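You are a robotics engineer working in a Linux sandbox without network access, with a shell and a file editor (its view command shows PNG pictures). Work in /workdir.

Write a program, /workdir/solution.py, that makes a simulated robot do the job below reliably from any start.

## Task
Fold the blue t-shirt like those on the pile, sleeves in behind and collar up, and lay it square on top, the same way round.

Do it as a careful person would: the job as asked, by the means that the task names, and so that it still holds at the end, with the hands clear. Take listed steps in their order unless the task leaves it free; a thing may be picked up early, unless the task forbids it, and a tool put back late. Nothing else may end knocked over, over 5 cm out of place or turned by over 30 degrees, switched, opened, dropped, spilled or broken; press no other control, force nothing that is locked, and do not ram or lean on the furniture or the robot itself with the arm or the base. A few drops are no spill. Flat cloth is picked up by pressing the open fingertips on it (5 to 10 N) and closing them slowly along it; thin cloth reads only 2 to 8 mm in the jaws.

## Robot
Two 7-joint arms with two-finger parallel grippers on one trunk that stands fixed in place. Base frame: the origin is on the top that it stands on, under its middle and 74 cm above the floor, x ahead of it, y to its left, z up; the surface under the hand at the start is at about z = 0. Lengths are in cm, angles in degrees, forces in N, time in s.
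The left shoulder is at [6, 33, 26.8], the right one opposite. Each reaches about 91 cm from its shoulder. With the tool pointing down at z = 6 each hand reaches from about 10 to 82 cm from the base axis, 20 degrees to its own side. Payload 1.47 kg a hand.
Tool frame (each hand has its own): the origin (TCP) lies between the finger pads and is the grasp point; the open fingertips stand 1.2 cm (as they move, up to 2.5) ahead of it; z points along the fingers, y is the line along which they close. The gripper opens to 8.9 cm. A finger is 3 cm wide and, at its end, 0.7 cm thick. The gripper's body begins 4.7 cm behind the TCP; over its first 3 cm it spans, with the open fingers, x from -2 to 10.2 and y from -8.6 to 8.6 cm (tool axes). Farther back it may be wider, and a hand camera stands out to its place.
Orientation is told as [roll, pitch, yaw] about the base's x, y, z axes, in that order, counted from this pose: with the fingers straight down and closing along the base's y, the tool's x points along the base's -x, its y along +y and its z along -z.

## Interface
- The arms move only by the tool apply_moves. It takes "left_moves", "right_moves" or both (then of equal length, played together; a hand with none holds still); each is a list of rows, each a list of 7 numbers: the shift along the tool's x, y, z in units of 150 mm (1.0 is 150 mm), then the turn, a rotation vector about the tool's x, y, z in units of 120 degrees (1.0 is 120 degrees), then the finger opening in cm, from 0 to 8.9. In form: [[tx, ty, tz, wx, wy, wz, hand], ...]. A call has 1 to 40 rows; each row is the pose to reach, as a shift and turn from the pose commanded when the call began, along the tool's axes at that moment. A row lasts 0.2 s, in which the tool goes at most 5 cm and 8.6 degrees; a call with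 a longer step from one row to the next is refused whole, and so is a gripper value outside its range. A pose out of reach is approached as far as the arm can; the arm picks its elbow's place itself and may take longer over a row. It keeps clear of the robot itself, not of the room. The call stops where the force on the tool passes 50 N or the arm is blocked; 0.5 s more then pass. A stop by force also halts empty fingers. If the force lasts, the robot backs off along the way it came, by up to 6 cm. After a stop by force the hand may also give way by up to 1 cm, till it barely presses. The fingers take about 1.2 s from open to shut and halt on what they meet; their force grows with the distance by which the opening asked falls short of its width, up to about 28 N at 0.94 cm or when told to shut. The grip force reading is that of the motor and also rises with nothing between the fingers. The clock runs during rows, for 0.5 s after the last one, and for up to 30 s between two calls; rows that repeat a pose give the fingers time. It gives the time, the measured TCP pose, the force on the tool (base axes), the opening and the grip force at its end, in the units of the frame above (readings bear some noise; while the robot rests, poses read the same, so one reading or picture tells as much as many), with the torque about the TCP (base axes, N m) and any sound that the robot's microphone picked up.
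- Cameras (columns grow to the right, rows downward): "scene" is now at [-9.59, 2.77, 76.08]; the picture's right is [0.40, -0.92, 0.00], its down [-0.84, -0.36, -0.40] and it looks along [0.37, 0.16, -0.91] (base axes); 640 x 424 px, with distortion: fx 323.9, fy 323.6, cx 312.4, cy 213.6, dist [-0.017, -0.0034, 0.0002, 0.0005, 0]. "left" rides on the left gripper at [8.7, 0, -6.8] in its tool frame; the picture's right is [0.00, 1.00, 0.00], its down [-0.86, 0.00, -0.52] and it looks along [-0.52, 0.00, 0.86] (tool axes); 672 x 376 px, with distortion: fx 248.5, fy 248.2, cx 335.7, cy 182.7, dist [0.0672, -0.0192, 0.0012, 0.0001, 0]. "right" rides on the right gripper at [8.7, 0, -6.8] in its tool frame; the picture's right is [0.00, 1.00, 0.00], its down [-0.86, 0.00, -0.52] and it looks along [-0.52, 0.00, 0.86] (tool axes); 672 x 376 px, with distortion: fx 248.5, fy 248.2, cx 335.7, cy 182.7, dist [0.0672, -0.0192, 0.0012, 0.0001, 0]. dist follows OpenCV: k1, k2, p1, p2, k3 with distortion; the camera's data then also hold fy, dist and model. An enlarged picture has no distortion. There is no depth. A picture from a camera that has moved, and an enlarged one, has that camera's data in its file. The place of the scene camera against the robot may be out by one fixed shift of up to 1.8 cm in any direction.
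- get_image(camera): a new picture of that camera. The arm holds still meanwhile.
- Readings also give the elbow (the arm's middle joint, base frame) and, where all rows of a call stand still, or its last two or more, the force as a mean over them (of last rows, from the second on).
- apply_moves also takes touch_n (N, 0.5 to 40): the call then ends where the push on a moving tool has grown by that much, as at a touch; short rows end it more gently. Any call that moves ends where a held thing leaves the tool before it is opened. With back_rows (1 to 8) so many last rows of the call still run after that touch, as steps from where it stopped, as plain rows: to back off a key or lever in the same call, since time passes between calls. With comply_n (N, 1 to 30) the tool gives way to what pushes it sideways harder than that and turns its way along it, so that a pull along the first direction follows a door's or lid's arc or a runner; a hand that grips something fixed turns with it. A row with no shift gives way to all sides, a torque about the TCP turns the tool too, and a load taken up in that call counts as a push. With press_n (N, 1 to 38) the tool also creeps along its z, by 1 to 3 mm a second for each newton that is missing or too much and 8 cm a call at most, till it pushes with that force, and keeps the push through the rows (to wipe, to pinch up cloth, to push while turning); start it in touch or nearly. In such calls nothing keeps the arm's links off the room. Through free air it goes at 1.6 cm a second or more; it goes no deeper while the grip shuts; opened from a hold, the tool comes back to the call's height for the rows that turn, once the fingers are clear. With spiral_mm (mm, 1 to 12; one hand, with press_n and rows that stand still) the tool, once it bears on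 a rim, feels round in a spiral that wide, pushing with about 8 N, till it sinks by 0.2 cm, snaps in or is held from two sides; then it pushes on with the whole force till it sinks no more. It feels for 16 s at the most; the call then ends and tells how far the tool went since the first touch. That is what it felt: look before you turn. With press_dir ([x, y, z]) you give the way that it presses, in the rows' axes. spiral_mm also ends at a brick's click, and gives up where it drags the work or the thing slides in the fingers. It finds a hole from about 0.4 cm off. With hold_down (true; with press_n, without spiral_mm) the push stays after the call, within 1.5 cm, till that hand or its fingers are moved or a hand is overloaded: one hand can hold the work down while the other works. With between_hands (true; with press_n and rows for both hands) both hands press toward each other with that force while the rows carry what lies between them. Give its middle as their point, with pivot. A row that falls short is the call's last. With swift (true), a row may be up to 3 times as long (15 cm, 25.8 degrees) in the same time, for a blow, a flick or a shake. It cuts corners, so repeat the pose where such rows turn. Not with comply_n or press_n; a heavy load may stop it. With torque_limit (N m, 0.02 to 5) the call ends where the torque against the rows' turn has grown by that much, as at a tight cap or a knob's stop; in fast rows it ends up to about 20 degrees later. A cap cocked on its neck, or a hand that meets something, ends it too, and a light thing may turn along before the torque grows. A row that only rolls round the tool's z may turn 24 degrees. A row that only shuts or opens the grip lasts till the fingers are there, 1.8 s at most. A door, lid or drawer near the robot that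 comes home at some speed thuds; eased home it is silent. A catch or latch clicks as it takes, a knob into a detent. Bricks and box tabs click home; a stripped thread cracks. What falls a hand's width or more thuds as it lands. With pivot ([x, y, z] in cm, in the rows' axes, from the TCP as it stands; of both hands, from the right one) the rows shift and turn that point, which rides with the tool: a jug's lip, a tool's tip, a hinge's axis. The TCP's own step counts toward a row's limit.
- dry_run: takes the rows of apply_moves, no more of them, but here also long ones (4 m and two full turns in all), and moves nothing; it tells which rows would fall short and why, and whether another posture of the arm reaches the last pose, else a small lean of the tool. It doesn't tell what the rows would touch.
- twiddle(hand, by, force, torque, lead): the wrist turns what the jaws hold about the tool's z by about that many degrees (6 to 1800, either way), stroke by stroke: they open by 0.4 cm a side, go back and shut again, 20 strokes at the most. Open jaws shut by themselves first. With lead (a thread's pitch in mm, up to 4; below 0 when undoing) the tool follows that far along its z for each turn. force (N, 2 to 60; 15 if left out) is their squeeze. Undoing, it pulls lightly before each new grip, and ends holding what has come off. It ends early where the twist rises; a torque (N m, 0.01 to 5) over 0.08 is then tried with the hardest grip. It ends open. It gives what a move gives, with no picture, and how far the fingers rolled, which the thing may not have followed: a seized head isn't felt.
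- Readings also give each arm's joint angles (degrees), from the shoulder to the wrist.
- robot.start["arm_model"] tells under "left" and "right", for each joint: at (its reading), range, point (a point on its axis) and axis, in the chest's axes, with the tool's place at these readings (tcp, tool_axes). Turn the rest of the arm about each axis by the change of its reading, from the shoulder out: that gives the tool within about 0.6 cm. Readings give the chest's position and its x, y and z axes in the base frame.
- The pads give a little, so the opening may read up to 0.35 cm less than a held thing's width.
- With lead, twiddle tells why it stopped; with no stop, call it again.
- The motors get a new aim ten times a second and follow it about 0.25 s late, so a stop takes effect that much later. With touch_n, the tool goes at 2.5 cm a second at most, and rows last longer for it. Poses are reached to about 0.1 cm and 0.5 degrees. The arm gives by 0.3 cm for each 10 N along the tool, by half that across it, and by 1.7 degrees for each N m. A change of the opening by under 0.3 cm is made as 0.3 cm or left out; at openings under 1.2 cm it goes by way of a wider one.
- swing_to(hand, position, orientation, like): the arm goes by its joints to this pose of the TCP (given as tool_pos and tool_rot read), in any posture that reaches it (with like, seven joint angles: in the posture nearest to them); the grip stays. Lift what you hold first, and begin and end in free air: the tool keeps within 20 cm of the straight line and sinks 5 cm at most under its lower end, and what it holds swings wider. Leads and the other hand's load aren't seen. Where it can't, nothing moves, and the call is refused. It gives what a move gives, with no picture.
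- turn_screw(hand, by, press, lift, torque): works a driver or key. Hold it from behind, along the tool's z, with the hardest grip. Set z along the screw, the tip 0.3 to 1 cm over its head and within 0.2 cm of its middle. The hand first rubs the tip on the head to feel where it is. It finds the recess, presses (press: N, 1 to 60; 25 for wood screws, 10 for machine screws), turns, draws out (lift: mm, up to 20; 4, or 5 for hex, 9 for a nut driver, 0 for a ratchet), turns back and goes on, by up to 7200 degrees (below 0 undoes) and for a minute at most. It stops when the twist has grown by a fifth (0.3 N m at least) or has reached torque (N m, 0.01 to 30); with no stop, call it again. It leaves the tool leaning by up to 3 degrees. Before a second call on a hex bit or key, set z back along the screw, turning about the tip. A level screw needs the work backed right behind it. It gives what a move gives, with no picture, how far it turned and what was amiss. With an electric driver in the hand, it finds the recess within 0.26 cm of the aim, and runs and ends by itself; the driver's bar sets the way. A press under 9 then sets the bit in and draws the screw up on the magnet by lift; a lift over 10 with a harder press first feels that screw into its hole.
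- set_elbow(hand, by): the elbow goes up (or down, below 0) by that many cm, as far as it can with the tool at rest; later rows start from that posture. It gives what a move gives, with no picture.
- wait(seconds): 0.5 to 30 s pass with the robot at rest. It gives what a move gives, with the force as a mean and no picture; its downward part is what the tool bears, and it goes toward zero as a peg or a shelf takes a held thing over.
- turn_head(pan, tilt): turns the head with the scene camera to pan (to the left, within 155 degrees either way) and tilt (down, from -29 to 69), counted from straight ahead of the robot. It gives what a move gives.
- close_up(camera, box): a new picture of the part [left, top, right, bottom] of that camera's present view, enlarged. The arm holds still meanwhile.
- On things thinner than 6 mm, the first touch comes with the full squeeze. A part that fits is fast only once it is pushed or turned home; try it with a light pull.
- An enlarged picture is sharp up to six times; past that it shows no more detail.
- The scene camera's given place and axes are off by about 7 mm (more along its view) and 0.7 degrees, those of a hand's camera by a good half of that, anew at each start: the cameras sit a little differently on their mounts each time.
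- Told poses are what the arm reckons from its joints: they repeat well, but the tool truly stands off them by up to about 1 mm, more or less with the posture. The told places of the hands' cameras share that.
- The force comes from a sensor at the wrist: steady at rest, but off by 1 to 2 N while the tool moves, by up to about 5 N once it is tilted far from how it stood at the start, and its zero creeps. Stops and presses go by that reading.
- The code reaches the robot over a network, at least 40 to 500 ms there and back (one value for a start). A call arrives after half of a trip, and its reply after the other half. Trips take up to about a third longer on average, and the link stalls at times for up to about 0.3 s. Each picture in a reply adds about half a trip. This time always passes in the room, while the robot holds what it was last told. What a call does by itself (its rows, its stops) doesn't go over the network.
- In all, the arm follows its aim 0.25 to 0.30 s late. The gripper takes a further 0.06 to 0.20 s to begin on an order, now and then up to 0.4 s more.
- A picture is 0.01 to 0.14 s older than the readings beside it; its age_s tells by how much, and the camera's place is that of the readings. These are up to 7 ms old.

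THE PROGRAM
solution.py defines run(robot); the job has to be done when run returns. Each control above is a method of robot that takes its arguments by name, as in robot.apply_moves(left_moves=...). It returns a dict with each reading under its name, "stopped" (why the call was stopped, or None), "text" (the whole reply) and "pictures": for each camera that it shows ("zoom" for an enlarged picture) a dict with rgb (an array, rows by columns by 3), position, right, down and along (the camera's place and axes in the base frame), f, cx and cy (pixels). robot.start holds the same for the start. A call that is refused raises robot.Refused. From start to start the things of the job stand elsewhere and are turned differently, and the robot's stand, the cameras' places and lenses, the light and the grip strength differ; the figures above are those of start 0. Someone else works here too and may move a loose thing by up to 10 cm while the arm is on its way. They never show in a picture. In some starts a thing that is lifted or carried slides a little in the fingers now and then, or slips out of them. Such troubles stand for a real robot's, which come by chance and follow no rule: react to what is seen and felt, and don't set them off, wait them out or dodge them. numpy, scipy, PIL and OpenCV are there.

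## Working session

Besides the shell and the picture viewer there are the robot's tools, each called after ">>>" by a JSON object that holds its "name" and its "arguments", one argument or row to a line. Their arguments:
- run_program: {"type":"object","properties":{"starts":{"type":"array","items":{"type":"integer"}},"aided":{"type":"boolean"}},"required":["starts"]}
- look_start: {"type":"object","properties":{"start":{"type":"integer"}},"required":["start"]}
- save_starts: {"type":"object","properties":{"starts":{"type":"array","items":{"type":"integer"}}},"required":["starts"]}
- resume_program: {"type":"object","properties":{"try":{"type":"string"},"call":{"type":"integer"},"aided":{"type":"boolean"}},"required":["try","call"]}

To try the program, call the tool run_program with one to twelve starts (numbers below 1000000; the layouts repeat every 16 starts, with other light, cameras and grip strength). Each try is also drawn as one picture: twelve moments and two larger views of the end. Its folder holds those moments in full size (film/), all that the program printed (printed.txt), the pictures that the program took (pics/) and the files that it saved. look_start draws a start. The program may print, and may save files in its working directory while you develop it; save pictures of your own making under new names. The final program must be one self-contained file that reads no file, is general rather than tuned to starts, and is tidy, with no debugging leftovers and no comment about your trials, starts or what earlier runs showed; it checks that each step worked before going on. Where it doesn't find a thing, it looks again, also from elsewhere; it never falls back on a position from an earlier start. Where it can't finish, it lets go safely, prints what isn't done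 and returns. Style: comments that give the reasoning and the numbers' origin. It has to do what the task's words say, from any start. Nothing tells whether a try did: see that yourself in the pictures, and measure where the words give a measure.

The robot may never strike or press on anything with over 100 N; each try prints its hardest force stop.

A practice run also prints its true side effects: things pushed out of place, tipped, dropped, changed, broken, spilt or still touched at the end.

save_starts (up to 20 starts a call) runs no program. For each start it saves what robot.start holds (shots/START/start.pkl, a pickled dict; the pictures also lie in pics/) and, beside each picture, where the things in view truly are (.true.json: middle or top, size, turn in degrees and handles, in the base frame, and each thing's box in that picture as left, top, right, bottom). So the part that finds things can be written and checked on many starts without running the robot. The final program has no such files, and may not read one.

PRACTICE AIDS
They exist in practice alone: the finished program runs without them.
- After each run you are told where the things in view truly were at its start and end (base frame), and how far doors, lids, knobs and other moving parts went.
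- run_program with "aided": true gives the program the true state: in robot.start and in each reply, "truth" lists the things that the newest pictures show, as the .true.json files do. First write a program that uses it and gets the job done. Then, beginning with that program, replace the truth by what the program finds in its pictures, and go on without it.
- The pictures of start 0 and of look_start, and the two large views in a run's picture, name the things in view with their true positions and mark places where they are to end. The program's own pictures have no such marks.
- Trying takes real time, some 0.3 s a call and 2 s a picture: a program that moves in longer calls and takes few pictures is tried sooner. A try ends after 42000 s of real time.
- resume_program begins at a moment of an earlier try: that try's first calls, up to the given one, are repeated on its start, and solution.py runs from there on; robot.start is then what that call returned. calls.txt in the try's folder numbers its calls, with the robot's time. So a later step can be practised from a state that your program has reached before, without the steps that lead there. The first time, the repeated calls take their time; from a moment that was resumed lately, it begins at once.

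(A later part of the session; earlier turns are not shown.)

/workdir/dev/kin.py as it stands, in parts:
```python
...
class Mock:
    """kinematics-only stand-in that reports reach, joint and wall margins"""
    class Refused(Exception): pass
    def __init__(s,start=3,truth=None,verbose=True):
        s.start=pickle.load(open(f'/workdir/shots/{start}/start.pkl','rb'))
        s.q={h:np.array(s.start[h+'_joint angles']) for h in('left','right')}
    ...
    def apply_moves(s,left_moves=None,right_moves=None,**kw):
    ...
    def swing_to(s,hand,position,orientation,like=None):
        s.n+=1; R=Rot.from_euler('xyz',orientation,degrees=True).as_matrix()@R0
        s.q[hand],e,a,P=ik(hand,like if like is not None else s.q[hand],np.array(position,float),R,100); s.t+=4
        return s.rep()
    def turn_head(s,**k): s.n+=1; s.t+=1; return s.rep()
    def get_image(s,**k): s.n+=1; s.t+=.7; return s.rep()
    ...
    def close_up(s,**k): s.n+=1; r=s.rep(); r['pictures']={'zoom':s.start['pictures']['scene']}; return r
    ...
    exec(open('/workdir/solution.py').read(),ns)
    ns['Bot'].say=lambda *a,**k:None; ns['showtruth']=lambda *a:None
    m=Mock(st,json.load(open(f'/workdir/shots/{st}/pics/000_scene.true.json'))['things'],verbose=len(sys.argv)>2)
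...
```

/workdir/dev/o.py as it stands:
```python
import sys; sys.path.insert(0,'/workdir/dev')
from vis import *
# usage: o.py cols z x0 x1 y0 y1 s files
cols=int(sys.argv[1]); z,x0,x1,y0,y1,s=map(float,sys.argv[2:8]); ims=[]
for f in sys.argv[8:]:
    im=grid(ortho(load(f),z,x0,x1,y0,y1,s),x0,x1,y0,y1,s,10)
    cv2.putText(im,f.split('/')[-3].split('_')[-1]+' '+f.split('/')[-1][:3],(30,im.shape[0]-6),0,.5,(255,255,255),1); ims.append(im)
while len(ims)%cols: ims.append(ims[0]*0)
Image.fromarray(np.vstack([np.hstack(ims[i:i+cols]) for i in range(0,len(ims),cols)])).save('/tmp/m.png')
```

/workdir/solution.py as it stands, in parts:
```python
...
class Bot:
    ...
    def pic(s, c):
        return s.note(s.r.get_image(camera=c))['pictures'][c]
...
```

View /tmp/m.png

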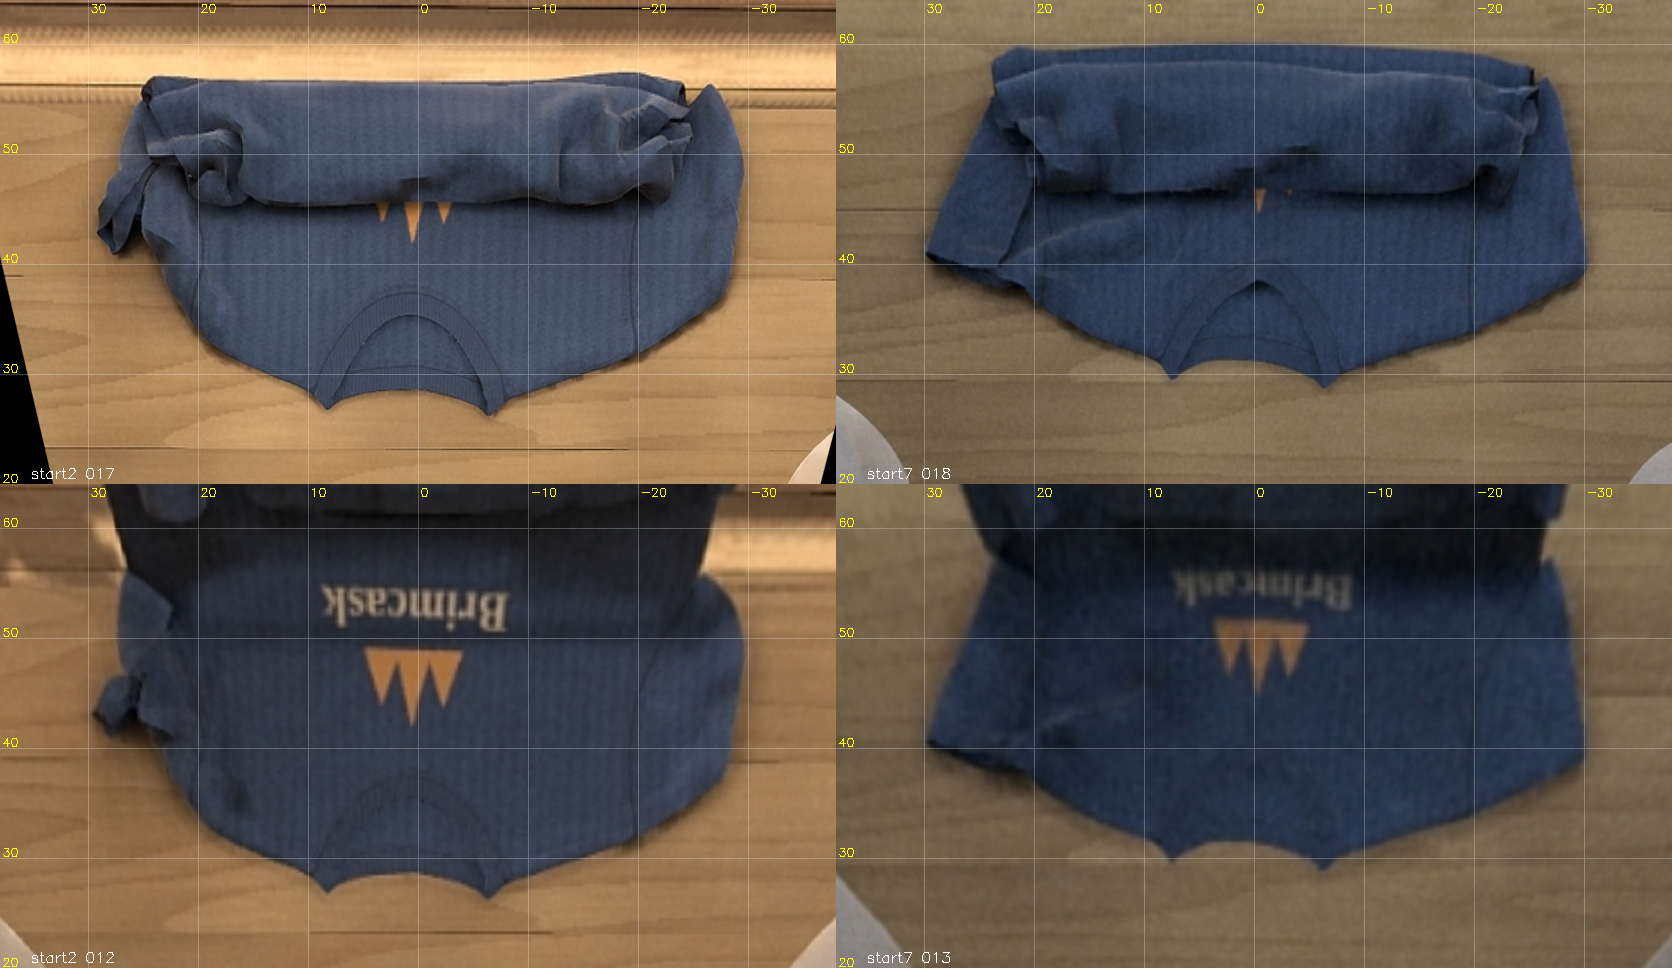

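```bash
cd /workdir
cat > dev/core.py <<'E'
import cv2
import numpy as np
from scipy import ndimage, optimize
from scipy.spatial.transform import Rotation

HANDS = ('left', 'right')
SIDE = {'left': 1.0, 'right': -1.0}
SHOULDER = {'left': np.array([6.0, 33.0]), 'right': np.array([6.0, -33.0])}
DOWN = np.diag([-1.0, 1.0, -1.0])      # tool axes at orientation [0, 0, 0]


class Trouble(Exception):
    """A step did not work out."""


def unit(degrees):
    return np.array([np.cos(np.radians(degrees)), np.sin(np.radians(degrees))])


def bearing(v):
    return float(np.degrees(np.arctan2(v[1], v[0])))


def wrap(degrees, period=360.0):
    return (degrees + period / 2) % period - period / 2


def attitude(yaw, lean=(0.0, 0.0)):
    """Tool axes: fingers down, turned by yaw, then their tips swung toward the
    level vector `lean` by its length in degrees."""
    swing = Rotation.from_rotvec(np.radians([lean[1], -lean[0], 0.0]))
    return (swing * Rotation.from_euler('z', yaw, degrees=True)).as_matrix() @ DOWN


def easy_lean(hand, p):
    """The lean that keeps the wrist where the arm is at ease."""
    out = np.asarray(p[:2], float) - SHOULDER[hand]
    r = np.linalg.norm(out)
    near = np.interp(p[2], [3, 15, 40, 55], [29, 34, 34, 26])
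    far = np.interp(p[2], [3, 25, 40, 52, 60, 72], [66, 63, 55, 44, 30, 5])
    angle = -min(32.0, 2.2 * max(0.0, near - r)) * (p[2] < 56) + min(65.0, 2.0 * max(0.0, r - far))
    return out / r * angle


def pose(hand, p, yaw, lean=None):
    p = np.asarray(p, float)
    return p, attitude(yaw, easy_lean(hand, p) if lean is None else lean)


class Arms:
    """Moves in base-frame poses on top of the robot's relative rows."""

    def __init__(self, robot):
        self.robot = robot
        self.state = robot.start
        self.jaw = {h: robot.start[h + '_width'] if robot.start[h + '_width'] > 2 else 0.0 for h in HANDS}

    def note(self, reply):
        if 'left_tool_pos' in reply:
            self.state = reply
        return reply

    def at(self, hand):
        return np.array(self.state[hand + '_tool_pos'], float)

    def axes(self, hand):
        return Rotation.from_euler('xyz', self.state[hand + '_tool_rot'], degrees=True).as_matrix() @ DOWN

    def yaw(self, hand):
        R = self.axes(hand) @ DOWN.T
        return np.degrees(np.arctan2(R[1, 0] - R[0, 1], R[0, 0] + R[1, 1])) % 360

    def width(self, hand):
        return self.state[hand + '_width']

    def force(self, hand):
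        return np.array(self.state[hand + '_wrist_force'], float)

    def picture(self, camera):
        return self.note(self.robot.get_image(camera=camera))['pictures'][camera]

    def play(self, tracks, **options):
        count = len(next(iter(tracks.values())))
        for first in range(0, count, 40):
            moves = {}
            for hand, track in tracks.items():
                p0, R0 = self.at(hand), self.axes(hand)
                moves[hand + '_moves'] = [
                    [*(R0.T @ (p - p0) / 15).tolist(),
                     *(Rotation.from_matrix(R0.T @ R).as_rotvec(degrees=True) / 120).tolist(),
                     float(np.clip(jaw, 0, 8.9))] for p, R, jaw in track[first:first + 40]]
                self.jaw[hand] = moves[hand + '_moves'][-1][6]
            reply = self.note(self.robot.apply_moves(**moves, **options))
            if reply['stopped'] or 'out of reach' in reply['text']:
                return reply['stopped'] or 'out of reach'
        return None

    def move(self, *legs, step=4.6, smooth=1, **options):
        """legs: dicts hand -> (place, axes[, jaw]); None keeps a value."""
        hands = [h for h in HANDS if any(h in leg for leg in legs)]
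        now = {h: (self.at(h), self.axes(h), self.jaw[h]) for h in hands}
        tracks = {h: [now[h]] * (smooth - 1) for h in hands}
        for leg in legs:
            goal = {h: tuple(a if b is None else b for a, b in zip(now[h], (*leg.get(h, ()), None, None, None)))
                    for h in hands}
            spin = {h: Rotation.from_matrix(goal[h][1] @ now[h][1].T).as_rotvec() for h in hands}
            rows = int(np.ceil(max([leg.get('rows', 1)] +
                                   [np.linalg.norm(goal[h][0] - now[h][0]) / leg.get('step', step) for h in hands] +
                                   [np.degrees(np.linalg.norm(spin[h])) / 8.0 for h in hands])))
            for h in hands:
                for f in np.arange(1, rows + 1) / rows:
                    tracks[h].append((now[h][0] + f * (goal[h][0] - now[h][0]),
                                      Rotation.from_rotvec(f * spin[h]).as_matrix() @ now[h][1],
                                      now[h][2] + f * (goal[h][2] - now[h][2])))
            now = goal
        if smooth > 1:
            for h in hands:
                t = tracks[h] + [now[h]] * (smooth - 1)
                tracks[h] = [(np.mean([r[0] for r in w], axis=0),
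                              Rotation.from_matrix([r[1] for r in w]).mean().as_matrix(), w[smooth // 2][2])
                             for w in (t[i:i + smooth] for i in range(len(t) - smooth + 1))]
        return self.play(tracks, **options)
E
cat > dev/see.py <<'E'


# ---------------------------------------------------------------- seeing

PX = 4.0                                # map pixels per cm
MAP_X, MAP_Y = (-5.0, 72.0), (-62.0, 100.0)
GRID = np.stack(np.meshgrid(np.arange(*MAP_X, 1 / PX), np.arange(*MAP_Y, 1 / PX), indexing='ij'), -1)


def project(pic, points):
    d = points - np.asarray(pic['position'])
    depth = d @ np.asarray(pic['along'])
    x, y = (d @ np.asarray(pic[k]) / np.maximum(depth, 1e-3) for k in ('right', 'down'))
    r2 = x * x + y * y
    k1, k2, p1, p2, k3 = pic.get('dist', np.zeros(5))
    gain = 1 + r2 * (k1 + r2 * (k2 + r2 * k3))
    u = pic['f'] * (x * gain + 2 * p1 * x * y + p2 * (r2 + 2 * x * x)) + pic['cx']
    v = pic.get('fy', pic['f']) * (y * gain + p1 * (r2 + 2 * y * y) + 2 * p2 * x * y) + pic['cy']
    ahead = (depth > 1) & (r2 < 2.8)
    return np.where(ahead, u, -9).astype('f4'), np.where(ahead, v, -9).astype('f4')


def top_view(pic, z):
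    """The picture redrawn on the map, as if everything in it lay at height z."""
    u, v = project(pic, np.dstack([GRID, np.full(GRID.shape[:2], z)]))
    return cv2.remap(pic['rgb'], u, v, cv2.INTER_LINEAR)


def blueness(rgb):
    c = cv2.GaussianBlur(rgb.astype('f4'), (0, 0), 0.8)
    return (c[..., 2] - c[..., 0]) / (c[..., 2] + c[..., 0] + 20)


def disc(cm):
    n = 2 * int(round(cm * PX)) + 1
    return cv2.getStructuringElement(cv2.MORPH_ELLIPSE, (n, n))


def blobs(mask, least=150):
    """Filled patches of at least so many cm2, the largest first."""
    mask = cv2.morphologyEx(mask.astype('u1'), cv2.MORPH_OPEN, disc(0.25))
    labels, count = ndimage.label(mask)
    sizes = np.bincount(labels.ravel())
    return [ndimage.binary_fill_holes(labels == i) for i in np.argsort(-sizes) if i and sizes[i] > least * PX ** 2]


def inside_by(mask):
    """Function: how far points lie inside the mask's rim (cm; below 0 outside)."""
    field = (ndimage.distance_transform_edt(mask) - ndimage.distance_transform_edt(~mask))
    field = (field - 0.5 * np.sign(field)) / PX

    def sample(points):
        cells = (np.moveaxis(np.asarray(points, float), -1, 0).T - [MAP_X[0], MAP_Y[0]]).T * PX
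        return ndimage.map_coordinates(field, cells.reshape(2, -1), order=1, mode='nearest').reshape(cells.shape[1:])
    return sample


def place(points, frame):
    """Points (u, v) of a frame (x, y, direction of u) in the base frame."""
    points = np.asarray(points, float)
    return np.asarray(frame[:2]) + points[..., :1] * unit(frame[2]) + points[..., 1:] * unit(frame[2] + 90)


def polyline(corners, spacing=1.0):
    corners = np.asarray(corners, float)
    run = np.r_[0, np.cumsum(np.linalg.norm(np.diff(corners, axis=0), axis=1))]
    s = np.linspace(0, run[-1], int(run[-1] / spacing) + 1)
    return np.stack([np.interp(s, run, corners[:, i]) for i in (0, 1)], -1)


def fit_outline(mask, outline, within, headings):
    """Lays a known stretch of outline on the mask's rim: (frame, mean miss in cm).
    `within` is a point that has to lie on the cloth."""
    depth = inside_by(mask)
    rim = GRID[mask & ~ndimage.binary_erosion(mask)][::3]

    def miss(points, inner):
        return np.minimum(np.abs(depth(points)), 2.5).mean(-1) + 2.0 * (depth(inner) < 1)

    trials = []
    middle = outline[len(outline) // 2]
    for heading in headings:
        origins = rim - place(middle, (0, 0, heading))
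        cost = miss(origins[:, None] + place(outline, (0, 0, heading)), origins + place(within, (0, 0, heading)))
        trials.append((cost.min(), (*origins[cost.argmin()], heading)))
    start = np.array(min(trials)[1])
    best = optimize.minimize(lambda f: miss(place(outline, f), place(within, f)), start, method='Nelder-Mead',
                             options={'initial_simplex': start + np.vstack([np.zeros(3), np.diag([0.7, 0.7, 2.0])]),
                                      'xatol': 0.03, 'fatol': 0.002})
    return best.x, float(best.fun)
E
cat > dev/steps.py <<'E'


TOP_EDGE = [(5.0, -19), (1.7, -9.2), (0, -7.3), (1.5, -5), (2.2, 0), (1.5, 5), (0, 7.3), (1.7, 9.2), (5.0, 19)]
OUTWARD = {'left': 270.0, 'right': 90.0}
SWING = 6


class Job:
    def __init__(self, robot):
        self.robot = robot
        self.arms = Arms(robot)

    def go(self, *legs, **options):
        why = self.arms.move(*legs, **options)
        if why:
            raise Trouble('a move ended early: ' + why + ' '.join(l for l in self.arms.state['text'].split('\n') if 'out of reach' in l))

    def unfold_arms(self):
        for hand in HANDS[::-1]:
            self.arms.note(self.robot.swing_to(hand=hand, position=[42.0, 27 * SIDE[hand], 36.0],
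                                               orientation=[0.0, 0.0, wrap(OUTWARD[hand])],
                                               like=[10, -20, 0, 115, 0, 90, 100]))

    def survey(self, z=0.4):
        self.go({h: (*pose(h, (42, 27 * SIDE[h], 36), OUTWARD[h]), 8.9) for h in HANDS})
        self.pics = [self.arms.picture(h) for h in HANDS]
        blue = np.maximum(*[blueness(top_view(p, z)) for p in self.pics]) > 0.08
        found = blobs(blue & (GRID[..., 1] < 43))
        return found[0]

    def pinch(self, spots, opening=5.0, force=7.0):
        """spots: hand -> (xy, yaw)"""
        arms = self.arms
        poses = {}
        for h, (xy, yaw) in spots.items():
            across = unit(yaw)
            poses[h] = pose(h, (*xy, 4.0), yaw, across * (easy_lean(h, (*xy, 3.0)) @ across))
        self.go({h: (p - 7 * R[:, 2], R, opening) for h, (p, R) in poses.items()}, poses)
        arms.move({**{h: () for h in spots}, 'rows': 5}, press_n=force)
        arms.move({h: (None, None, 0.0) for h in spots}, press_n=force)
        log('pinch')

    def let_go(self, hands=HANDS, opening=4.0):
        arms = self.arms
        self.go({h: (None, None, opening) for h in hands},
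                {h: (arms.at(h) + [0, 0, 9],) for h in hands})

    @staticmethod
    def pair(x, half, z, y=0.0, yaws=OUTWARD, **extra):
        return {**{h: pose(h, (x, y + half * SIDE[h], z), yaws[h]) for h in HANDS}, **extra}

    def shake_out(self, mask):
        points = GRID[cv2.erode(mask.astype('u1'), disc(2.6)) > 0]
        spots = {h: points[np.argmax(points @ unit(42 * SIDE[h]))] for h in HANDS}
        half = np.linalg.norm(spots['left'] - spots['right']) / 2
        self.pinch({h: (spots[h], OUTWARD[h]) for h in HANDS})
        self.go(self.pair(46, half, 25), self.pair(41, half, 52), self.pair(29, half, 54, rows=4), self.pair(29, half, 54, rows=3),
                self.pair(54, half, 27), self.pair(51, half, 5), smooth=SWING)
        log('laid')
        self.let_go()

    def spread_hem(self, collar):
        half = 18.0
        spots = {h: place((6.7, half * SIDE[h]), collar) for h in HANDS}
        self.pinch({h: (spots[h], OUTWARD[h] + collar[2]) for h in HANDS})
        P = self.pair
        self.go(P(38, half, 20), P(42, half, 50), P(48, half, 62), P(50, half, V.get('H', 66)), smooth=SWING)
        log('hung')
        self.go(P(50, half, 61), P(33, half, 44), P(33, half, 17), P(21, half, 3.5), smooth=4)
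        log('laid')
        self.let_go()
E
cat > dev/devtools.py <<'E'


import time, pickle
V = {}
JOB = None
T0 = time.time()
def log(tag=''):
    L = JOB.arms.state
    s = ' | '.join('%s F%s w%.2f ex%.0f' % (np.round(L[h + '_tool_pos']).astype(int).tolist(), L[h + '_wrist_force'], L[h + '_width'], L[h + '_elbow'][0]) for h in HANDS)
    t = truth()
    print(tag, 't=%.0f/%.0f' % (L['time'], time.time() - T0), s, *([t[k] for k in ('own_corners', 'neck', 'top_z') if k in t] if t and V.get('T') else []))
def truth():
    for t in JOB.arms.state.get('truth') or []:
        if t['name'] == 'blue t-shirt': return t
def layout(robot):
    c = [(37.74, 34.56), (37.31, 11.79), (37.43, 27.23), (37.26, 12.09), (43.13, 40.65), (45.5, 46.74), (36.01, 29.07), (40.2, 28.21), (51.26, 36.31), (43.89, 14.59), (38.45, 7.46), (41.45, 46.02), (46.26, 31.39), (37.26, 12.04), (41.03, 34.14), (49.52, 42.06)]
    d = np.linalg.norm(np.array(c) - robot.start['left_tool_pos'][:2], axis=1)
    i = int(d.argmin())
    if i in (3, 13): i = 3 if robot.start['right_tool_pos'][0] < 45 else 13
    return i
def shot(box=(150, 130, 490, 355)):
    JOB.arms.note(JOB.robot.close_up(camera='scene', box=list(box)))
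def begin(robot):
    global JOB
    JOB = Job(robot)
    return JOB
E
cat > dev/mk.sh <<'E'
cd /workdir; cat dev/core.py dev/see.py dev/steps.py dev/devtools.py dev/$1.py > solution.py
E
cat > dev/x1.py <<'E'
def run(robot):
    job = begin(robot); V['T'] = 1
    job.arms.note(robot.turn_head(pan=0, tilt=56))
    job.unfold_arms()
    job.shake_out(job.survey())
    mask = job.survey()
    collar, miss = fit_outline(mask, polyline(TOP_EDGE), (8, 0), range(-30, 31, 5))
    print('collar', collar.round(1), round(miss, 2)); log()
    if getattr(robot, 'mock', 0): collar = np.array([28, 0, 0])
    job.spread_hem(collar)
    mask = job.survey(); log()
    shot()
E
python3 - <<'E'
s=open('/workdir/dev/kin.py').read()
s=s.replace("ns['Bot'].say=lambda *a,**k:None; ns['showtruth']=lambda *a:None","ns['log']=lambda *a,**k:None")
s=s.replace("    class Refused(Exception): pass\n","    class Refused(Exception): pass\n    mock=1\n")
open('/workdir/dev/kin.py','w').write(s)
E
sh dev/mk.sh x1; python3 dev/kin.py 3 v
```

```text
   mock call 4 left err=0 ang=0 ex=0 ey=34 j4=117 j4m=117 j6=85 j7=100 j5=0 gap=54 [42. 27. 36.]
   mock call 4 right err=0 ang=0 ex=0 ey=-28 j4=117 j4m=117 j6=85 j7=100 j5=0 gap=54 [ 42. -27.  36.]
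   mock call 7 left err=0 ang=0 ex=0 ey=34 j4=145 j4m=123 j6=78 j7=112 j5=2 gap=43 [42. 19.  4.]
   mock call 7 right err=0 ang=0 ex=2 ey=-25 j4=130 j4m=121 j6=78 j7=102 j5=0 gap=43 [ 51. -24.   4.]
   mock call 8 left err=0 ang=0 ex=14 ey=30 j4=145 j4m=145 j6=28 j7=112 j5=2 gap=43 [42. 19.  4.]
   mock call 8 right err=0 ang=0 ex=19 ey=-25 j4=130 j4m=130 j6=33 j7=102 j5=0 gap=43 [ 51. -24.   4.]
   mock call 9 left err=0 ang=0 ex=14 ey=30 j4=145 j4m=145 j6=28 j7=112 j5=1 gap=43 [42. 19.  4.]
   mock call 9 right err=0 ang=0 ex=19 ey=-25 j4=130 j4m=130 j6=33 j7=102 j5=0 gap=43 [ 51. -24.   4.]
   mock call 10 left err=0 ang=0 ex=-1 ey=35 j4=145 j4m=83 j6=120 j7=112 j5=2 gap=43 [51. 22.  5.]
   mock call 10 right err=0 ang=0 ex=-1 ey=-24 j4=131 j4m=83 j6=120 j7=112 j5=2 gap=43 [ 51. -22.   5.]
   mock call 11 left err=0 ang=0 ex=14 ey=31 j4=130 j4m=126 j6=49 j7=104 j5=0 gap=43 [51. 22. 14.]
   mock call 11 right err=0 ang=0 ex=14 ey=-24 j4=130 j4m=126 j6=49 j7=104 j5=0 gap=43 [ 51. -22.  14.]
   mock call 12 left err=0 ang=0 ex=0 ey=34 j4=127 j4m=117 j6=85 j7=103 j5=1 gap=45 [42. 27. 36.]
   mock call 12 right err=0 ang=0 ex=0 ey=-24 j4=127 j4m=117 j6=85 j7=103 j5=1 gap=45 [ 42. -27.  36.]
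collar [23.4  3.1 -2.3] 0.75
   mock call 15 left err=0 ang=0 ex=-2 ey=35 j4=159 j4m=125 j6=79 j7=116 j5=4 gap=36 [35. 18.  4.]
   mock call 15 right err=0 ang=0 ex=-2 ey=-21 j4=159 j4m=125 j6=79 j7=116 j5=4 gap=36 [ 35. -18.   4.]
   mock call 16 left err=0 ang=0 ex=9 ey=31 j4=159 j4m=159 j6=25 j7=117 j5=1 gap=36 [35. 18.  4.]
   mock call 16 right err=0 ang=0 ex=9 ey=-21 j4=159 j4m=159 j6=25 j7=117 j5=2 gap=36 [ 35. -18.   4.]
   mock call 17 left err=0 ang=0 ex=9 ey=31 j4=159 j4m=159 j6=25 j7=117 j5=1 gap=36 [35. 18.  4.]
   mock call 17 right err=0 ang=0 ex=9 ey=-21 j4=159 j4m=159 j6=25 j7=117 j5=1 gap=36 [ 35. -18.   4.]
   mock call 18 left err=0 ang=0 ex=-2 ey=36 j4=158 j4m=81 j6=99 j7=116 j5=3 gap=36 [50. 18. 66.]
   mock call 18 right err=0 ang=0 ex=-2 ey=-21 j4=158 j4m=81 j6=99 j7=116 j5=3 gap=36 [ 50. -18.  66.]
   mock call 19 left err=0 ang=0 ex=-3 ey=36 j4=165 j4m=89 j6=98 j7=131 j5=5 gap=30 [21. 18.  4.]
   mock call 19 right err=0 ang=0 ex=-3 ey=-18 j4=165 j4m=89 j6=98 j7=131 j5=5 gap=30 [ 21. -18.   4.]
   mock call 20 left err=0 ang=0 ex=-3 ey=37 j4=165 j4m=160 j6=67 j7=132 j5=6 gap=30 [21. 18. 12.]
   mock call 20 right err=0 ang=0 ex=-3 ey=-17 j4=165 j4m=160 j6=67 j7=132 j5=6 gap=30 [ 21. -18.  12.]
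   mock call 21 left err=0 ang=0 ex=-5 ey=38 j4=157 j4m=117 j6=85 j7=126 j5=4 gap=33 [42. 27. 36.]
   mock call 21 right err=0 ang=0 ex=-5 ey=-19 j4=157 j4m=117 j6=85 j7=126 j5=4 gap=33 [ 42. -27.  36.]
sim time 46.400000000000006
```

```bash
cd /workdir; sed -i 's/job.shake_out(job.survey())/job.shake_out(job.survey(1.2))/' dev/x1.py; sh dev/mk.sh x1
```

```text
(no output)
```

>>> {"name": "run_program", "arguments": {
  "starts": [0,1,2,5,8,10],
  "aided": true
}}

```text
start 0: the program ran to its end; ended at 50 s after 24 calls; force stops 0; side effects: none; picture: runs/008_start0/film.png
truly, at the start (base frame, cm): blue t-shirt middle [29.4, 14.8, 0.8], its own corners (two of the hem, then the upper outer ends) [[41.3, -8.5, 1.6], [46.5, 27.2, 1.6], [20.6, 43.6, 0.3], [17.8, 2.8, 0.9]], the middle of its top edge [10.5, 13.8, 0.6], 55% lying open
truly, at the end (base frame, cm): blue t-shirt middle [35.4, 0.0, 1.5], its own corners (two of the hem, then the upper outer ends) [[58.3, -16.4, 1.0], [51.7, 19.2, 0.2], [34.3, 26.3, 1.0], [28.4, -20.9, 0.4]], the middle of its top edge [15.9, 0.4, 0.2], 52% lying open
pinch t=17/77 [50, 31, 3] F[-1.1, 0.4, 6.7] w0.56 ex19 | [40, -11, 3] F[0.4, 0.1, 8.2] w0.56 ex15 [[40.5, -8.2, 1.3], [48.3, 27.0, 1.7], [21.7, 43.5, 0.3], [19.0, 2.7, 0.9]] [11.5, 13.7, 0.6] 4.4
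laid t=25/187 [51, 22, 5] F[-0.3, -0.6, 1.7] w0.56 ex19 | [51, -22, 5] F[0.1, 0.9, 1.1] w0.47 ex19 [[45.7, -20.1, 0.7], [46.9, 20.7, 0.6], [46.1, 25.1, 0.1], [42.8, -23.5, 0.2]] [31.7, 0.1, 0.2] 6.4
collar [30.1  0.5  0.3] 0.16
 t=29/230 [42, 27, 36] F[-0.6, 0.2, -0.3] w8.87 ex-0 | [42, -27, 36] F[0.1, -0.1, 0.1] w8.87 ex-0 [[45.7, -20.1, 0.7], [46.8, 20.6, 0.7], [46.2, 25.1, 0.1], [42.8, -23.5, 0.2]] [31.6, 0.1, 0.2] 6.5
pinch t=35/281 [35, 18, 3] F[-1.6, 0.1, 7.3] w0.37 ex10 | [35, -18, 3] F[-0.2, -1.0, 6.8] w0.19 ex10 [[44.2, -19.9, 0.6], [44.9, 20.4, 0.8], [44.6, 25.1, 0.1], [41.8, -23.9, 0.1]] [30.6, 0.7, 0.2] 6.5
hung t=40/348 [50, 18, 66] F[-0.6, -0.5, -0.5] w0.31 ex-3 | [50, -18, 66] F[0.5, 0.0, 0.3] w0.19 ex-3 [[58.4, -15.9, 1.7], [57.4, 22.3, 2.9], [57.2, 23.1, 47.4], [49.1, -16.8, 48.6]] [47.2, 0.4, 60.1] 65.3
laid t=46/407 [21, 18, 4] F[-0.4, 0.0, 0.0] w0.31 ex2 | [21, -18, 4] F[0.1, 0.4, 0.0] w0.19 ex2 [[58.3, -16.4, 1.0], [51.7, 19.2, 0.2], [34.2, 26.3, 1.0], [28.4, -21.0, 0.4]] [16.1, 0.4, 0.2] 5.8
 t=50/430 [42, 27, 36] F[-0.9, -0.2, -0.4] w8.87 ex0 | [42, -27, 36] F[-0.1, 0.0, 0.1] w8.87 ex0 [[58.3, -16.4, 1.0], [51.7, 19.2, 0.2], [34.3, 26.3, 1.0], [28.4, -20.9, 0.4]] [15.9, 0.4, 0.2] 5.8

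start 1: the program ran to its end; ended at 56 s after 24 calls; force stops 0; side effects: none; picture: runs/008_start1/film.png
truly, at the start (base frame, cm): blue t-shirt middle [27.6, -5.7, 0.8], its own corners (two of the hem, then the upper outer ends) [[46.4, -23.9, 1.6], [39.9, 11.5, 1.6], [10.1, 18.8, 0.3], [20.5, -20.8, 0.9]], the middle of its top edge [10.0, -12.7, 0.6], 55% lying open
truly, at the end (base frame, cm): blue t-shirt middle [35.3, 0.1, 1.5], its own corners (two of the hem, then the upper outer ends) [[57.8, -17.4, -2.6], [55.1, 21.6, 0.5], [31.4, 25.3, 2.3], [28.4, -23.2, 0.1]], the middle of its top edge [16.7, 0.8, 0.2], 51% lying open
pinch t=20/79 [42, 16, 3] F[0.8, -0.4, 5.6] w0.71 ex16 | [46, -28, 3] F[-0.1, 0.7, 6.4] w0.64 ex17 [[45.6, -24.3, 2.2], [41.2, 11.5, 2.0], [11.2, 19.0, 0.3], [21.8, -20.8, 0.9]] [11.1, -12.7, 0.6] 4.4
laid t=28/205 [51, 22, 5] F[0.1, -0.2, 2.0] w0.69 ex19 | [51, -22, 5] F[0.5, 0.2, 0.5] w0.64 ex19 [[48.8, -22.8, 0.6], [47.6, 20.4, 1.0], [41.3, 27.9, 1.1], [42.9, -24.8, 0.1]] [30.3, 1.3, 0.2] 5.3
collar [28.2  1.  -1.9] 0.18
 t=32/244 [42, 27, 36] F[-0.1, -0.4, 0.4] w8.88 ex0 | [42, -27, 36] F[0.4, -0.2, 0.0] w8.88 ex-0 [[48.9, -22.7, 0.6], [47.6, 20.3, 1.3], [41.3, 27.9, 1.1], [42.9, -24.7, 0.1]] [30.3, 1.3, 0.2] 5.8
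pinch t=40/318 [35, 18, 3] F[0.4, -0.3, 6.8] w0.36 ex10 | [35, -18, 3] F[0.3, -0.3, 8.4] w0.52 ex10 [[47.2, -22.8, 0.6], [45.9, 20.0, 1.3], [39.1, 27.8, 1.3], [41.4, -24.7, 0.1]] [30.0, 1.2, 0.2] 5.8
hung t=45/391 [50, 18, 66] F[-0.1, -2.2, -2.5] w0.32 ex-3 | [50, -18, 66] F[-0.7, -0.3, -0.9] w0.48 ex-3 [[59.6, -18.1, 3.0], [58.3, 20.6, 4.3], [48.0, 22.8, 47.1], [49.5, -15.7, 49.7]] [47.6, 1.3, 60.5] 66.0
laid t=50/462 [21, 18, 3] F[-0.1, 0.3, 0.4] w0.32 ex3 | [21, -18, 3] F[0.5, 0.1, 0.2] w0.41 ex3 [[57.8, -17.4, -2.6], [55.1, 21.6, 0.5], [31.0, 25.4, 2.5], [28.5, -23.2, 0.1]] [17.2, 0.8, 0.4] 7.7
 t=55/487 [42, 27, 36] F[0.3, 0.2, 0.0] w8.88 ex0 | [42, -27, 36] F[-0.1, -0.2, -0.1] w8.88 ex0 [[57.8, -17.4, -2.6], [55.1, 21.6, 0.5], [31.4, 25.3, 2.3], [28.4, -23.2, 0.1]] [16.7, 0.8, 0.2] 7.6

start 2: the program ran to its end; ended at 55 s after 24 calls; force stops 0; side effects: none; picture: runs/008_start2/film.png
truly, at the start (base frame, cm): blue t-shirt middle [31.8, 4.5, 0.8], its own corners (two of the hem, then the upper outer ends) [[49.5, -14.8, 1.6], [45.1, 21.0, 1.6], [15.7, 30.0, 0.3], [23.8, -10.1, 0.9]], the middle of its top edge [13.8, -1.4, 0.6], 55% lying open; folded blue t-shirt middle [23.0, 59.2, 2.9], turned 85.0 degrees
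truly, at the end (base frame, cm): blue t-shirt middle [35.1, 0.3, 1.4], its own corners (two of the hem, then the upper outer ends) [[58.0, -17.1, -1.1], [55.3, 16.8, -2.9], [26.1, 20.0, 2.0], [31.3, -25.3, 0.1]], the middle of its top edge [15.3, 2.1, 0.2], 54% lying open
pinch t=20/77 [48, 24, 3] F[0.8, 0.5, 7.1] w0.75 ex18 | [49, -18, 3] F[-0.4, 0.3, 7.2] w0.81 ex19 [[49.3, -15.3, 2.9], [46.6, 20.8, 1.6], [17.0, 30.0, 0.3], [25.0, -10.2, 0.9]] [14.8, -1.5, 0.6] 4.4
laid t=28/207 [51, 22, 5] F[-0.5, 0.7, 3.4] w0.72 ex19 | [51, -22, 5] F[-0.2, 0.4, 1.1] w0.75 ex19 [[47.1, -21.0, 0.6], [48.8, 21.2, 0.4], [44.2, 25.8, 0.6], [42.2, -22.9, 0.1]] [30.4, 1.4, 0.2] 5.6
collar [28.8  1.  -2.1] 0.09
 t=32/246 [42, 27, 36] F[0.0, 0.0, 0.1] w8.88 ex0 | [42, -27, 36] F[-0.5, -0.2, -0.2] w8.84 ex-0 [[47.2, -20.9, 0.9], [49.3, 21.0, 0.5], [44.2, 25.8, 0.5], [42.2, -22.9, 0.1]] [30.4, 1.4, 0.2] 5.8
pinch t=39/312 [35, 18, 3] F[0.3, -0.5, 6.8] w0.33 ex10 | [35, -18, 3] F[1.6, -0.3, 6.8] w0.33 ex10 [[45.3, -20.8, 0.7], [47.3, 20.8, 0.6], [42.8, 25.7, 0.3], [40.9, -22.9, 0.1]] [30.4, 1.1, 0.2] 5.8
hung t=44/382 [50, 18, 66] F[-0.3, 0.3, -1.0] w0.33 ex-3 | [50, -18, 65] F[-0.8, 0.1, -0.5] w0.33 ex-3 [[60.4, -15.5, 4.4], [57.9, 18.2, 3.6], [48.2, 22.5, 47.1], [49.5, -20.6, 48.3]] [48.2, 1.2, 61.8] 65.8
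laid t=49/446 [21, 18, 3] F[0.3, -0.8, 0.2] w0.33 ex3 | [21, -18, 4] F[0.0, 1.3, 0.6] w0.33 ex3 [[58.0, -17.1, -1.1], [55.3, 16.8, -2.9], [25.9, 20.0, 1.8], [31.3, -25.3, 0.1]] [16.9, 1.3, 0.5] 6.8
 t=54/472 [42, 27, 36] F[-0.2, 0.4, -0.3] w8.88 ex0 | [42, -27, 36] F[-0.4, -0.3, -0.6] w8.88 ex0 [[58.0, -17.1, -1.1], [55.3, 16.8, -2.9], [26.1, 20.0, 2.0], [31.3, -25.3, 0.1]] [15.3, 2.1, 0.2] 6.7

start 5: the program ran to its end; ended at 54 s after 24 calls; force stops 0; side effects: none; picture: runs/008_start5/film.png
truly, at the start (base frame, cm): blue t-shirt middle [33.3, 12.5, 0.8], its own corners (two of the hem, then the upper outer ends) [[50.9, -6.9, 1.6], [46.6, 28.9, 1.6], [17.4, 38.1, 0.3], [25.2, -2.1, 0.9]], the middle of its top edge [15.3, 6.6, 0.6], 55% lying open; folded blue t-shirt middle [31.6, 62.3, 2.9], turned 85.0 degrees; folded blue t-shirt middle [29.9, 62.6, 0.9], turned 82.0 degrees
truly, at the end (base frame, cm): blue t-shirt middle [34.7, 0.3, 1.5], its own corners (two of the hem, then the upper outer ends) [[53.7, -22.7, 0.2], [53.8, 20.1, 0.2], [29.6, 23.5, 0.1], [33.5, -24.5, 0.6]], the middle of its top edge [18.7, 1.0, 0.2], 51% lying open
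pinch t=17/68 [49, 33, 3] F[0.9, 0.0, 6.1] w0.72 ex18 | [50, -10, 3] F[0.9, 0.2, 6.5] w0.76 ex22 [[50.8, -7.2, 2.6], [48.2, 28.9, 1.8], [18.5, 38.2, 0.3], [26.3, -2.0, 0.9]] [16.2, 6.7, 0.6] 4.4
laid t=25/190 [51, 22, 5] F[0.0, -0.1, 2.6] w0.72 ex19 | [51, -22, 5] F[0.0, 0.6, 1.2] w0.72 ex19 [[46.8, -22.5, 1.3], [45.2, 20.0, 0.6], [40.4, 27.2, 1.2], [42.4, -24.0, 0.1]] [30.4, 1.0, 0.2] 5.8
collar [28.8  0.9 -1.7] 0.18
 t=28/227 [42, 27, 36] F[0.7, 0.0, -0.3] w8.84 ex0 | [42, -27, 36] F[-0.2, -0.2, -0.3] w8.84 ex-0 [[46.5, -22.4, 1.5], [45.1, 19.9, 0.6], [40.4, 27.2, 1.2], [42.4, -24.0, 0.1]] [30.4, 1.0, 0.2] 5.9
pinch t=39/357 [35, 18, 3] F[0.9, -0.2, 6.8] w0.36 ex10 | [35, -18, 3] F[0.0, 0.4, 7.3] w0.60 ex10 [[44.7, -22.3, 1.5], [43.3, 19.4, 0.6], [38.6, 27.2, 1.2], [41.1, -24.0, 0.1]] [29.7, 0.7, 0.2] 6.0
hung t=44/441 [50, 18, 66] F[0.2, 0.3, -1.0] w0.36 ex-3 | [50, -18, 65] F[-0.8, 0.7, -0.5] w0.44 ex-3 [[57.1, -22.0, 4.2], [56.6, 19.4, 3.4], [49.1, 20.7, 48.4], [48.7, -20.6, 49.6]] [48.4, 0.8, 59.4] 65.6
laid t=49/507 [21, 18, 4] F[0.6, -0.8, 0.6] w0.32 ex3 | [21, -18, 4] F[0.6, 0.0, 0.2] w0.44 ex2 [[53.7, -22.7, 0.2], [53.8, 20.1, 0.2], [29.5, 23.5, 0.1], [33.5, -24.5, 0.5]] [18.9, 0.8, 0.4] 5.6
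 t=54/526 [42, 27, 36] F[0.3, 0.3, 0.1] w8.88 ex0 | [42, -27, 36] F[-0.3, 0.0, 0.0] w8.88 ex0 [[53.7, -22.7, 0.2], [53.8, 20.1, 0.2], [29.6, 23.5, 0.1], [33.5, -24.5, 0.6]] [18.7, 1.0, 0.2] 5.6

start 8: the program ran to its end; ended at 50 s after 24 calls; force stops 0; side effects: none; picture: runs/008_start8/film.png
truly, at the start (base frame, cm): blue t-shirt middle [31.7, -3.1, 0.8], its own corners (two of the hem, then the upper outer ends) [[46.4, -24.8, 1.6], [47.3, 11.2, 1.6], [19.6, 24.4, 0.3], [21.7, -16.4, 0.9]], the middle of its top edge [13.1, -6.4, 0.6], 55% lying open; folded blue t-shirt middle [22.3, 58.4, 2.9], turned 108.0 degrees
truly, at the end (base frame, cm): blue t-shirt middle [34.9, -0.1, 1.4], its own corners (two of the hem, then the upper outer ends) [[57.2, -20.3, 1.2], [54.8, 19.0, 0.2], [36.7, 25.2, 2.7], [29.6, -23.9, 0.1]], the middle of its top edge [16.1, 1.2, 0.2], 53% lying open
pinch t=17/75 [51, 15, 3] F[-1.5, -0.3, 7.6] w0.67 ex21 | [45, -28, 3] F[0.3, -0.1, 6.2] w0.63 ex16 [[46.1, -25.3, 2.6], [49.3, 11.0, 1.5], [21.0, 24.4, 0.3], [23.1, -16.5, 0.9]] [14.3, -6.4, 0.6] 4.4
laid t=25/193 [51, 22, 5] F[-0.1, -0.6, 2.5] w0.67 ex19 | [51, -22, 5] F[0.0, 0.2, 1.1] w0.63 ex19 [[46.3, -20.1, 0.6], [48.9, 21.3, 0.6], [41.2, 28.1, 0.9], [42.6, -24.8, 0.1]] [30.6, 1.5, 0.2] 5.7
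collar [28.9  1.5 -2.3] 0.2
 t=29/234 [42, 27, 36] F[-0.1, 0.0, 0.0] w8.88 ex-0 | [42, -27, 36] F[0.3, -0.6, -0.1] w8.88 ex-0 [[46.1, -19.9, 0.6], [49.0, 21.3, 1.0], [41.2, 28.1, 0.8], [42.6, -24.8, 0.1]] [30.6, 1.5, 0.2] 5.6
pinch t=35/291 [35, 18, 3] F[-0.7, 0.8, 6.8] w0.33 ex10 | [35, -18, 3] F[0.3, -0.4, 8.1] w0.48 ex10 [[44.5, -19.9, 0.7], [47.6, 21.1, 1.0], [39.8, 28.1, 0.9], [41.1, -24.7, 0.1]] [30.0, 1.4, 0.2] 5.6
hung t=41/369 [50, 18, 66] F[0.3, -0.5, -1.0] w0.33 ex-3 | [51, -18, 65] F[-0.3, 1.5, 0.5] w0.44 ex-3 [[58.9, -18.8, 4.0], [59.7, 18.5, 2.5], [52.5, 25.0, 46.0], [49.3, -16.7, 49.8]] [47.6, 1.4, 60.6] 65.5
laid t=46/431 [21, 18, 3] F[0.4, -0.5, 1.4] w0.33 ex3 | [21, -18, 4] F[0.7, -0.1, 0.2] w0.41 ex3 [[57.2, -20.3, 1.2], [54.8, 19.0, 0.2], [36.6, 24.9, 2.9], [29.7, -23.9, 0.1]] [16.7, 1.3, 0.2] 5.7
 t=50/451 [42, 27, 36] F[-0.1, -0.1, -0.3] w8.88 ex0 | [42, -27, 36] F[0.0, -0.3, 0.0] w8.88 ex0 [[57.2, -20.3, 1.2], [54.8, 19.0, 0.2], [36.7, 25.2, 2.7], [29.6, -23.9, 0.1]] [16.1, 1.2, 0.2] 5.8

start 10: the program ran to its end; ended at 69 s after 24 calls; force stops 0; side effects: none; picture: runs/008_start10/film.png
truly, at the start (base frame, cm): blue t-shirt middle [27.5, -4.9, 0.8], its own corners (two of the hem, then the upper outer ends) [[47.8, -21.4, 1.6], [38.3, 13.4, 1.6], [7.9, 18.0, 0.3], [21.7, -20.5, 0.9]], the middle of its top edge [10.6, -13.4, 0.6], 55% lying open
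truly, at the end (base frame, cm): blue t-shirt middle [33.3, -0.7, 1.5], its own corners (two of the hem, then the upper outer ends) [[57.9, -20.4, 0.2], [55.8, 21.8, 0.2], [35.7, 23.4, 1.0], [24.5, -22.4, 1.5]], the middle of its top edge [16.4, 0.5, 0.2], 51% lying open
pinch t=27/166 [40, 18, 3] F[-0.3, -0.4, 8.2] w0.72 ex14 | [47, -25, 3] F[-0.8, 0.5, 7.0] w0.72 ex18 [[46.9, -21.6, 2.3], [39.3, 13.5, 2.3], [8.8, 18.2, 0.3], [23.0, -20.5, 0.9]] [11.6, -13.4, 0.6] 4.4
laid t=35/301 [51, 22, 5] F[-0.3, -0.9, 2.0] w0.72 ex19 | [51, -22, 5] F[-0.3, 0.2, 1.9] w0.67 ex19 [[47.3, -21.7, 0.6], [46.9, 20.3, 0.5], [41.9, 28.0, 1.6], [42.8, -24.1, 0.1]] [30.4, 0.9, 0.2] 5.6
collar [28.4  1.  -1.6] 0.15
 t=40/346 [42, 27, 36] F[0.0, -0.2, -0.3] w8.83 ex-0 | [42, -27, 36] F[0.0, 0.1, -0.3] w8.83 ex0 [[47.4, -21.6, 0.6], [46.9, 20.2, 0.6], [41.9, 28.1, 1.5], [42.9, -24.0, 0.1]] [30.4, 0.9, 0.2] 5.8
pinch t=50/426 [35, 18, 3] F[-0.4, 0.8, 7.4] w0.32 ex10 | [35, -18, 3] F[-0.2, 0.3, 6.9] w0.45 ex10 [[45.9, -21.6, 0.6], [45.4, 19.8, 0.6], [39.6, 27.7, 1.6], [41.7, -24.1, 0.1]] [30.1, 0.9, 0.2] 5.8
hung t=56/503 [50, 18, 66] F[-0.8, -1.5, 0.7] w0.29 ex-3 | [50, -18, 66] F[0.3, -0.3, -0.5] w0.40 ex-3 [[58.9, -18.5, 3.1], [57.5, 20.9, 2.7], [55.2, 25.1, 47.3], [49.6, -16.4, 49.2]] [48.2, 0.8, 60.9] 65.6
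laid t=62/562 [21, 18, 4] F[-0.1, -0.2, 0.6] w0.29 ex2 | [21, -18, 3] F[0.2, 0.1, 0.4] w0.40 ex3 [[57.9, -20.4, 0.2], [55.8, 21.8, 0.2], [35.6, 23.5, 1.1], [24.4, -22.3, 1.3]] [16.7, 0.7, 0.8] 6.4
 t=67/589 [42, 27, 36] F[0.2, -0.4, 0.0] w8.88 ex0 | [42, -27, 36] F[0.1, 0.0, 0.0] w8.83 ex0 [[57.9, -20.4, 0.2], [55.8, 21.8, 0.2], [35.7, 23.4, 1.0], [24.5, -22.4, 1.5]] [16.4, 0.5, 0.2] 6.3
```

```bash
cd /workdir; rm -f /tmp/m.png; python3 dev/o.py 3 0.5 10 64 -38 38 7.5 $(for s in 0 1 2 5 8 10; do ls runs/008_start$s/pics/*zoom.png; done)
```

```text
(no output)
```

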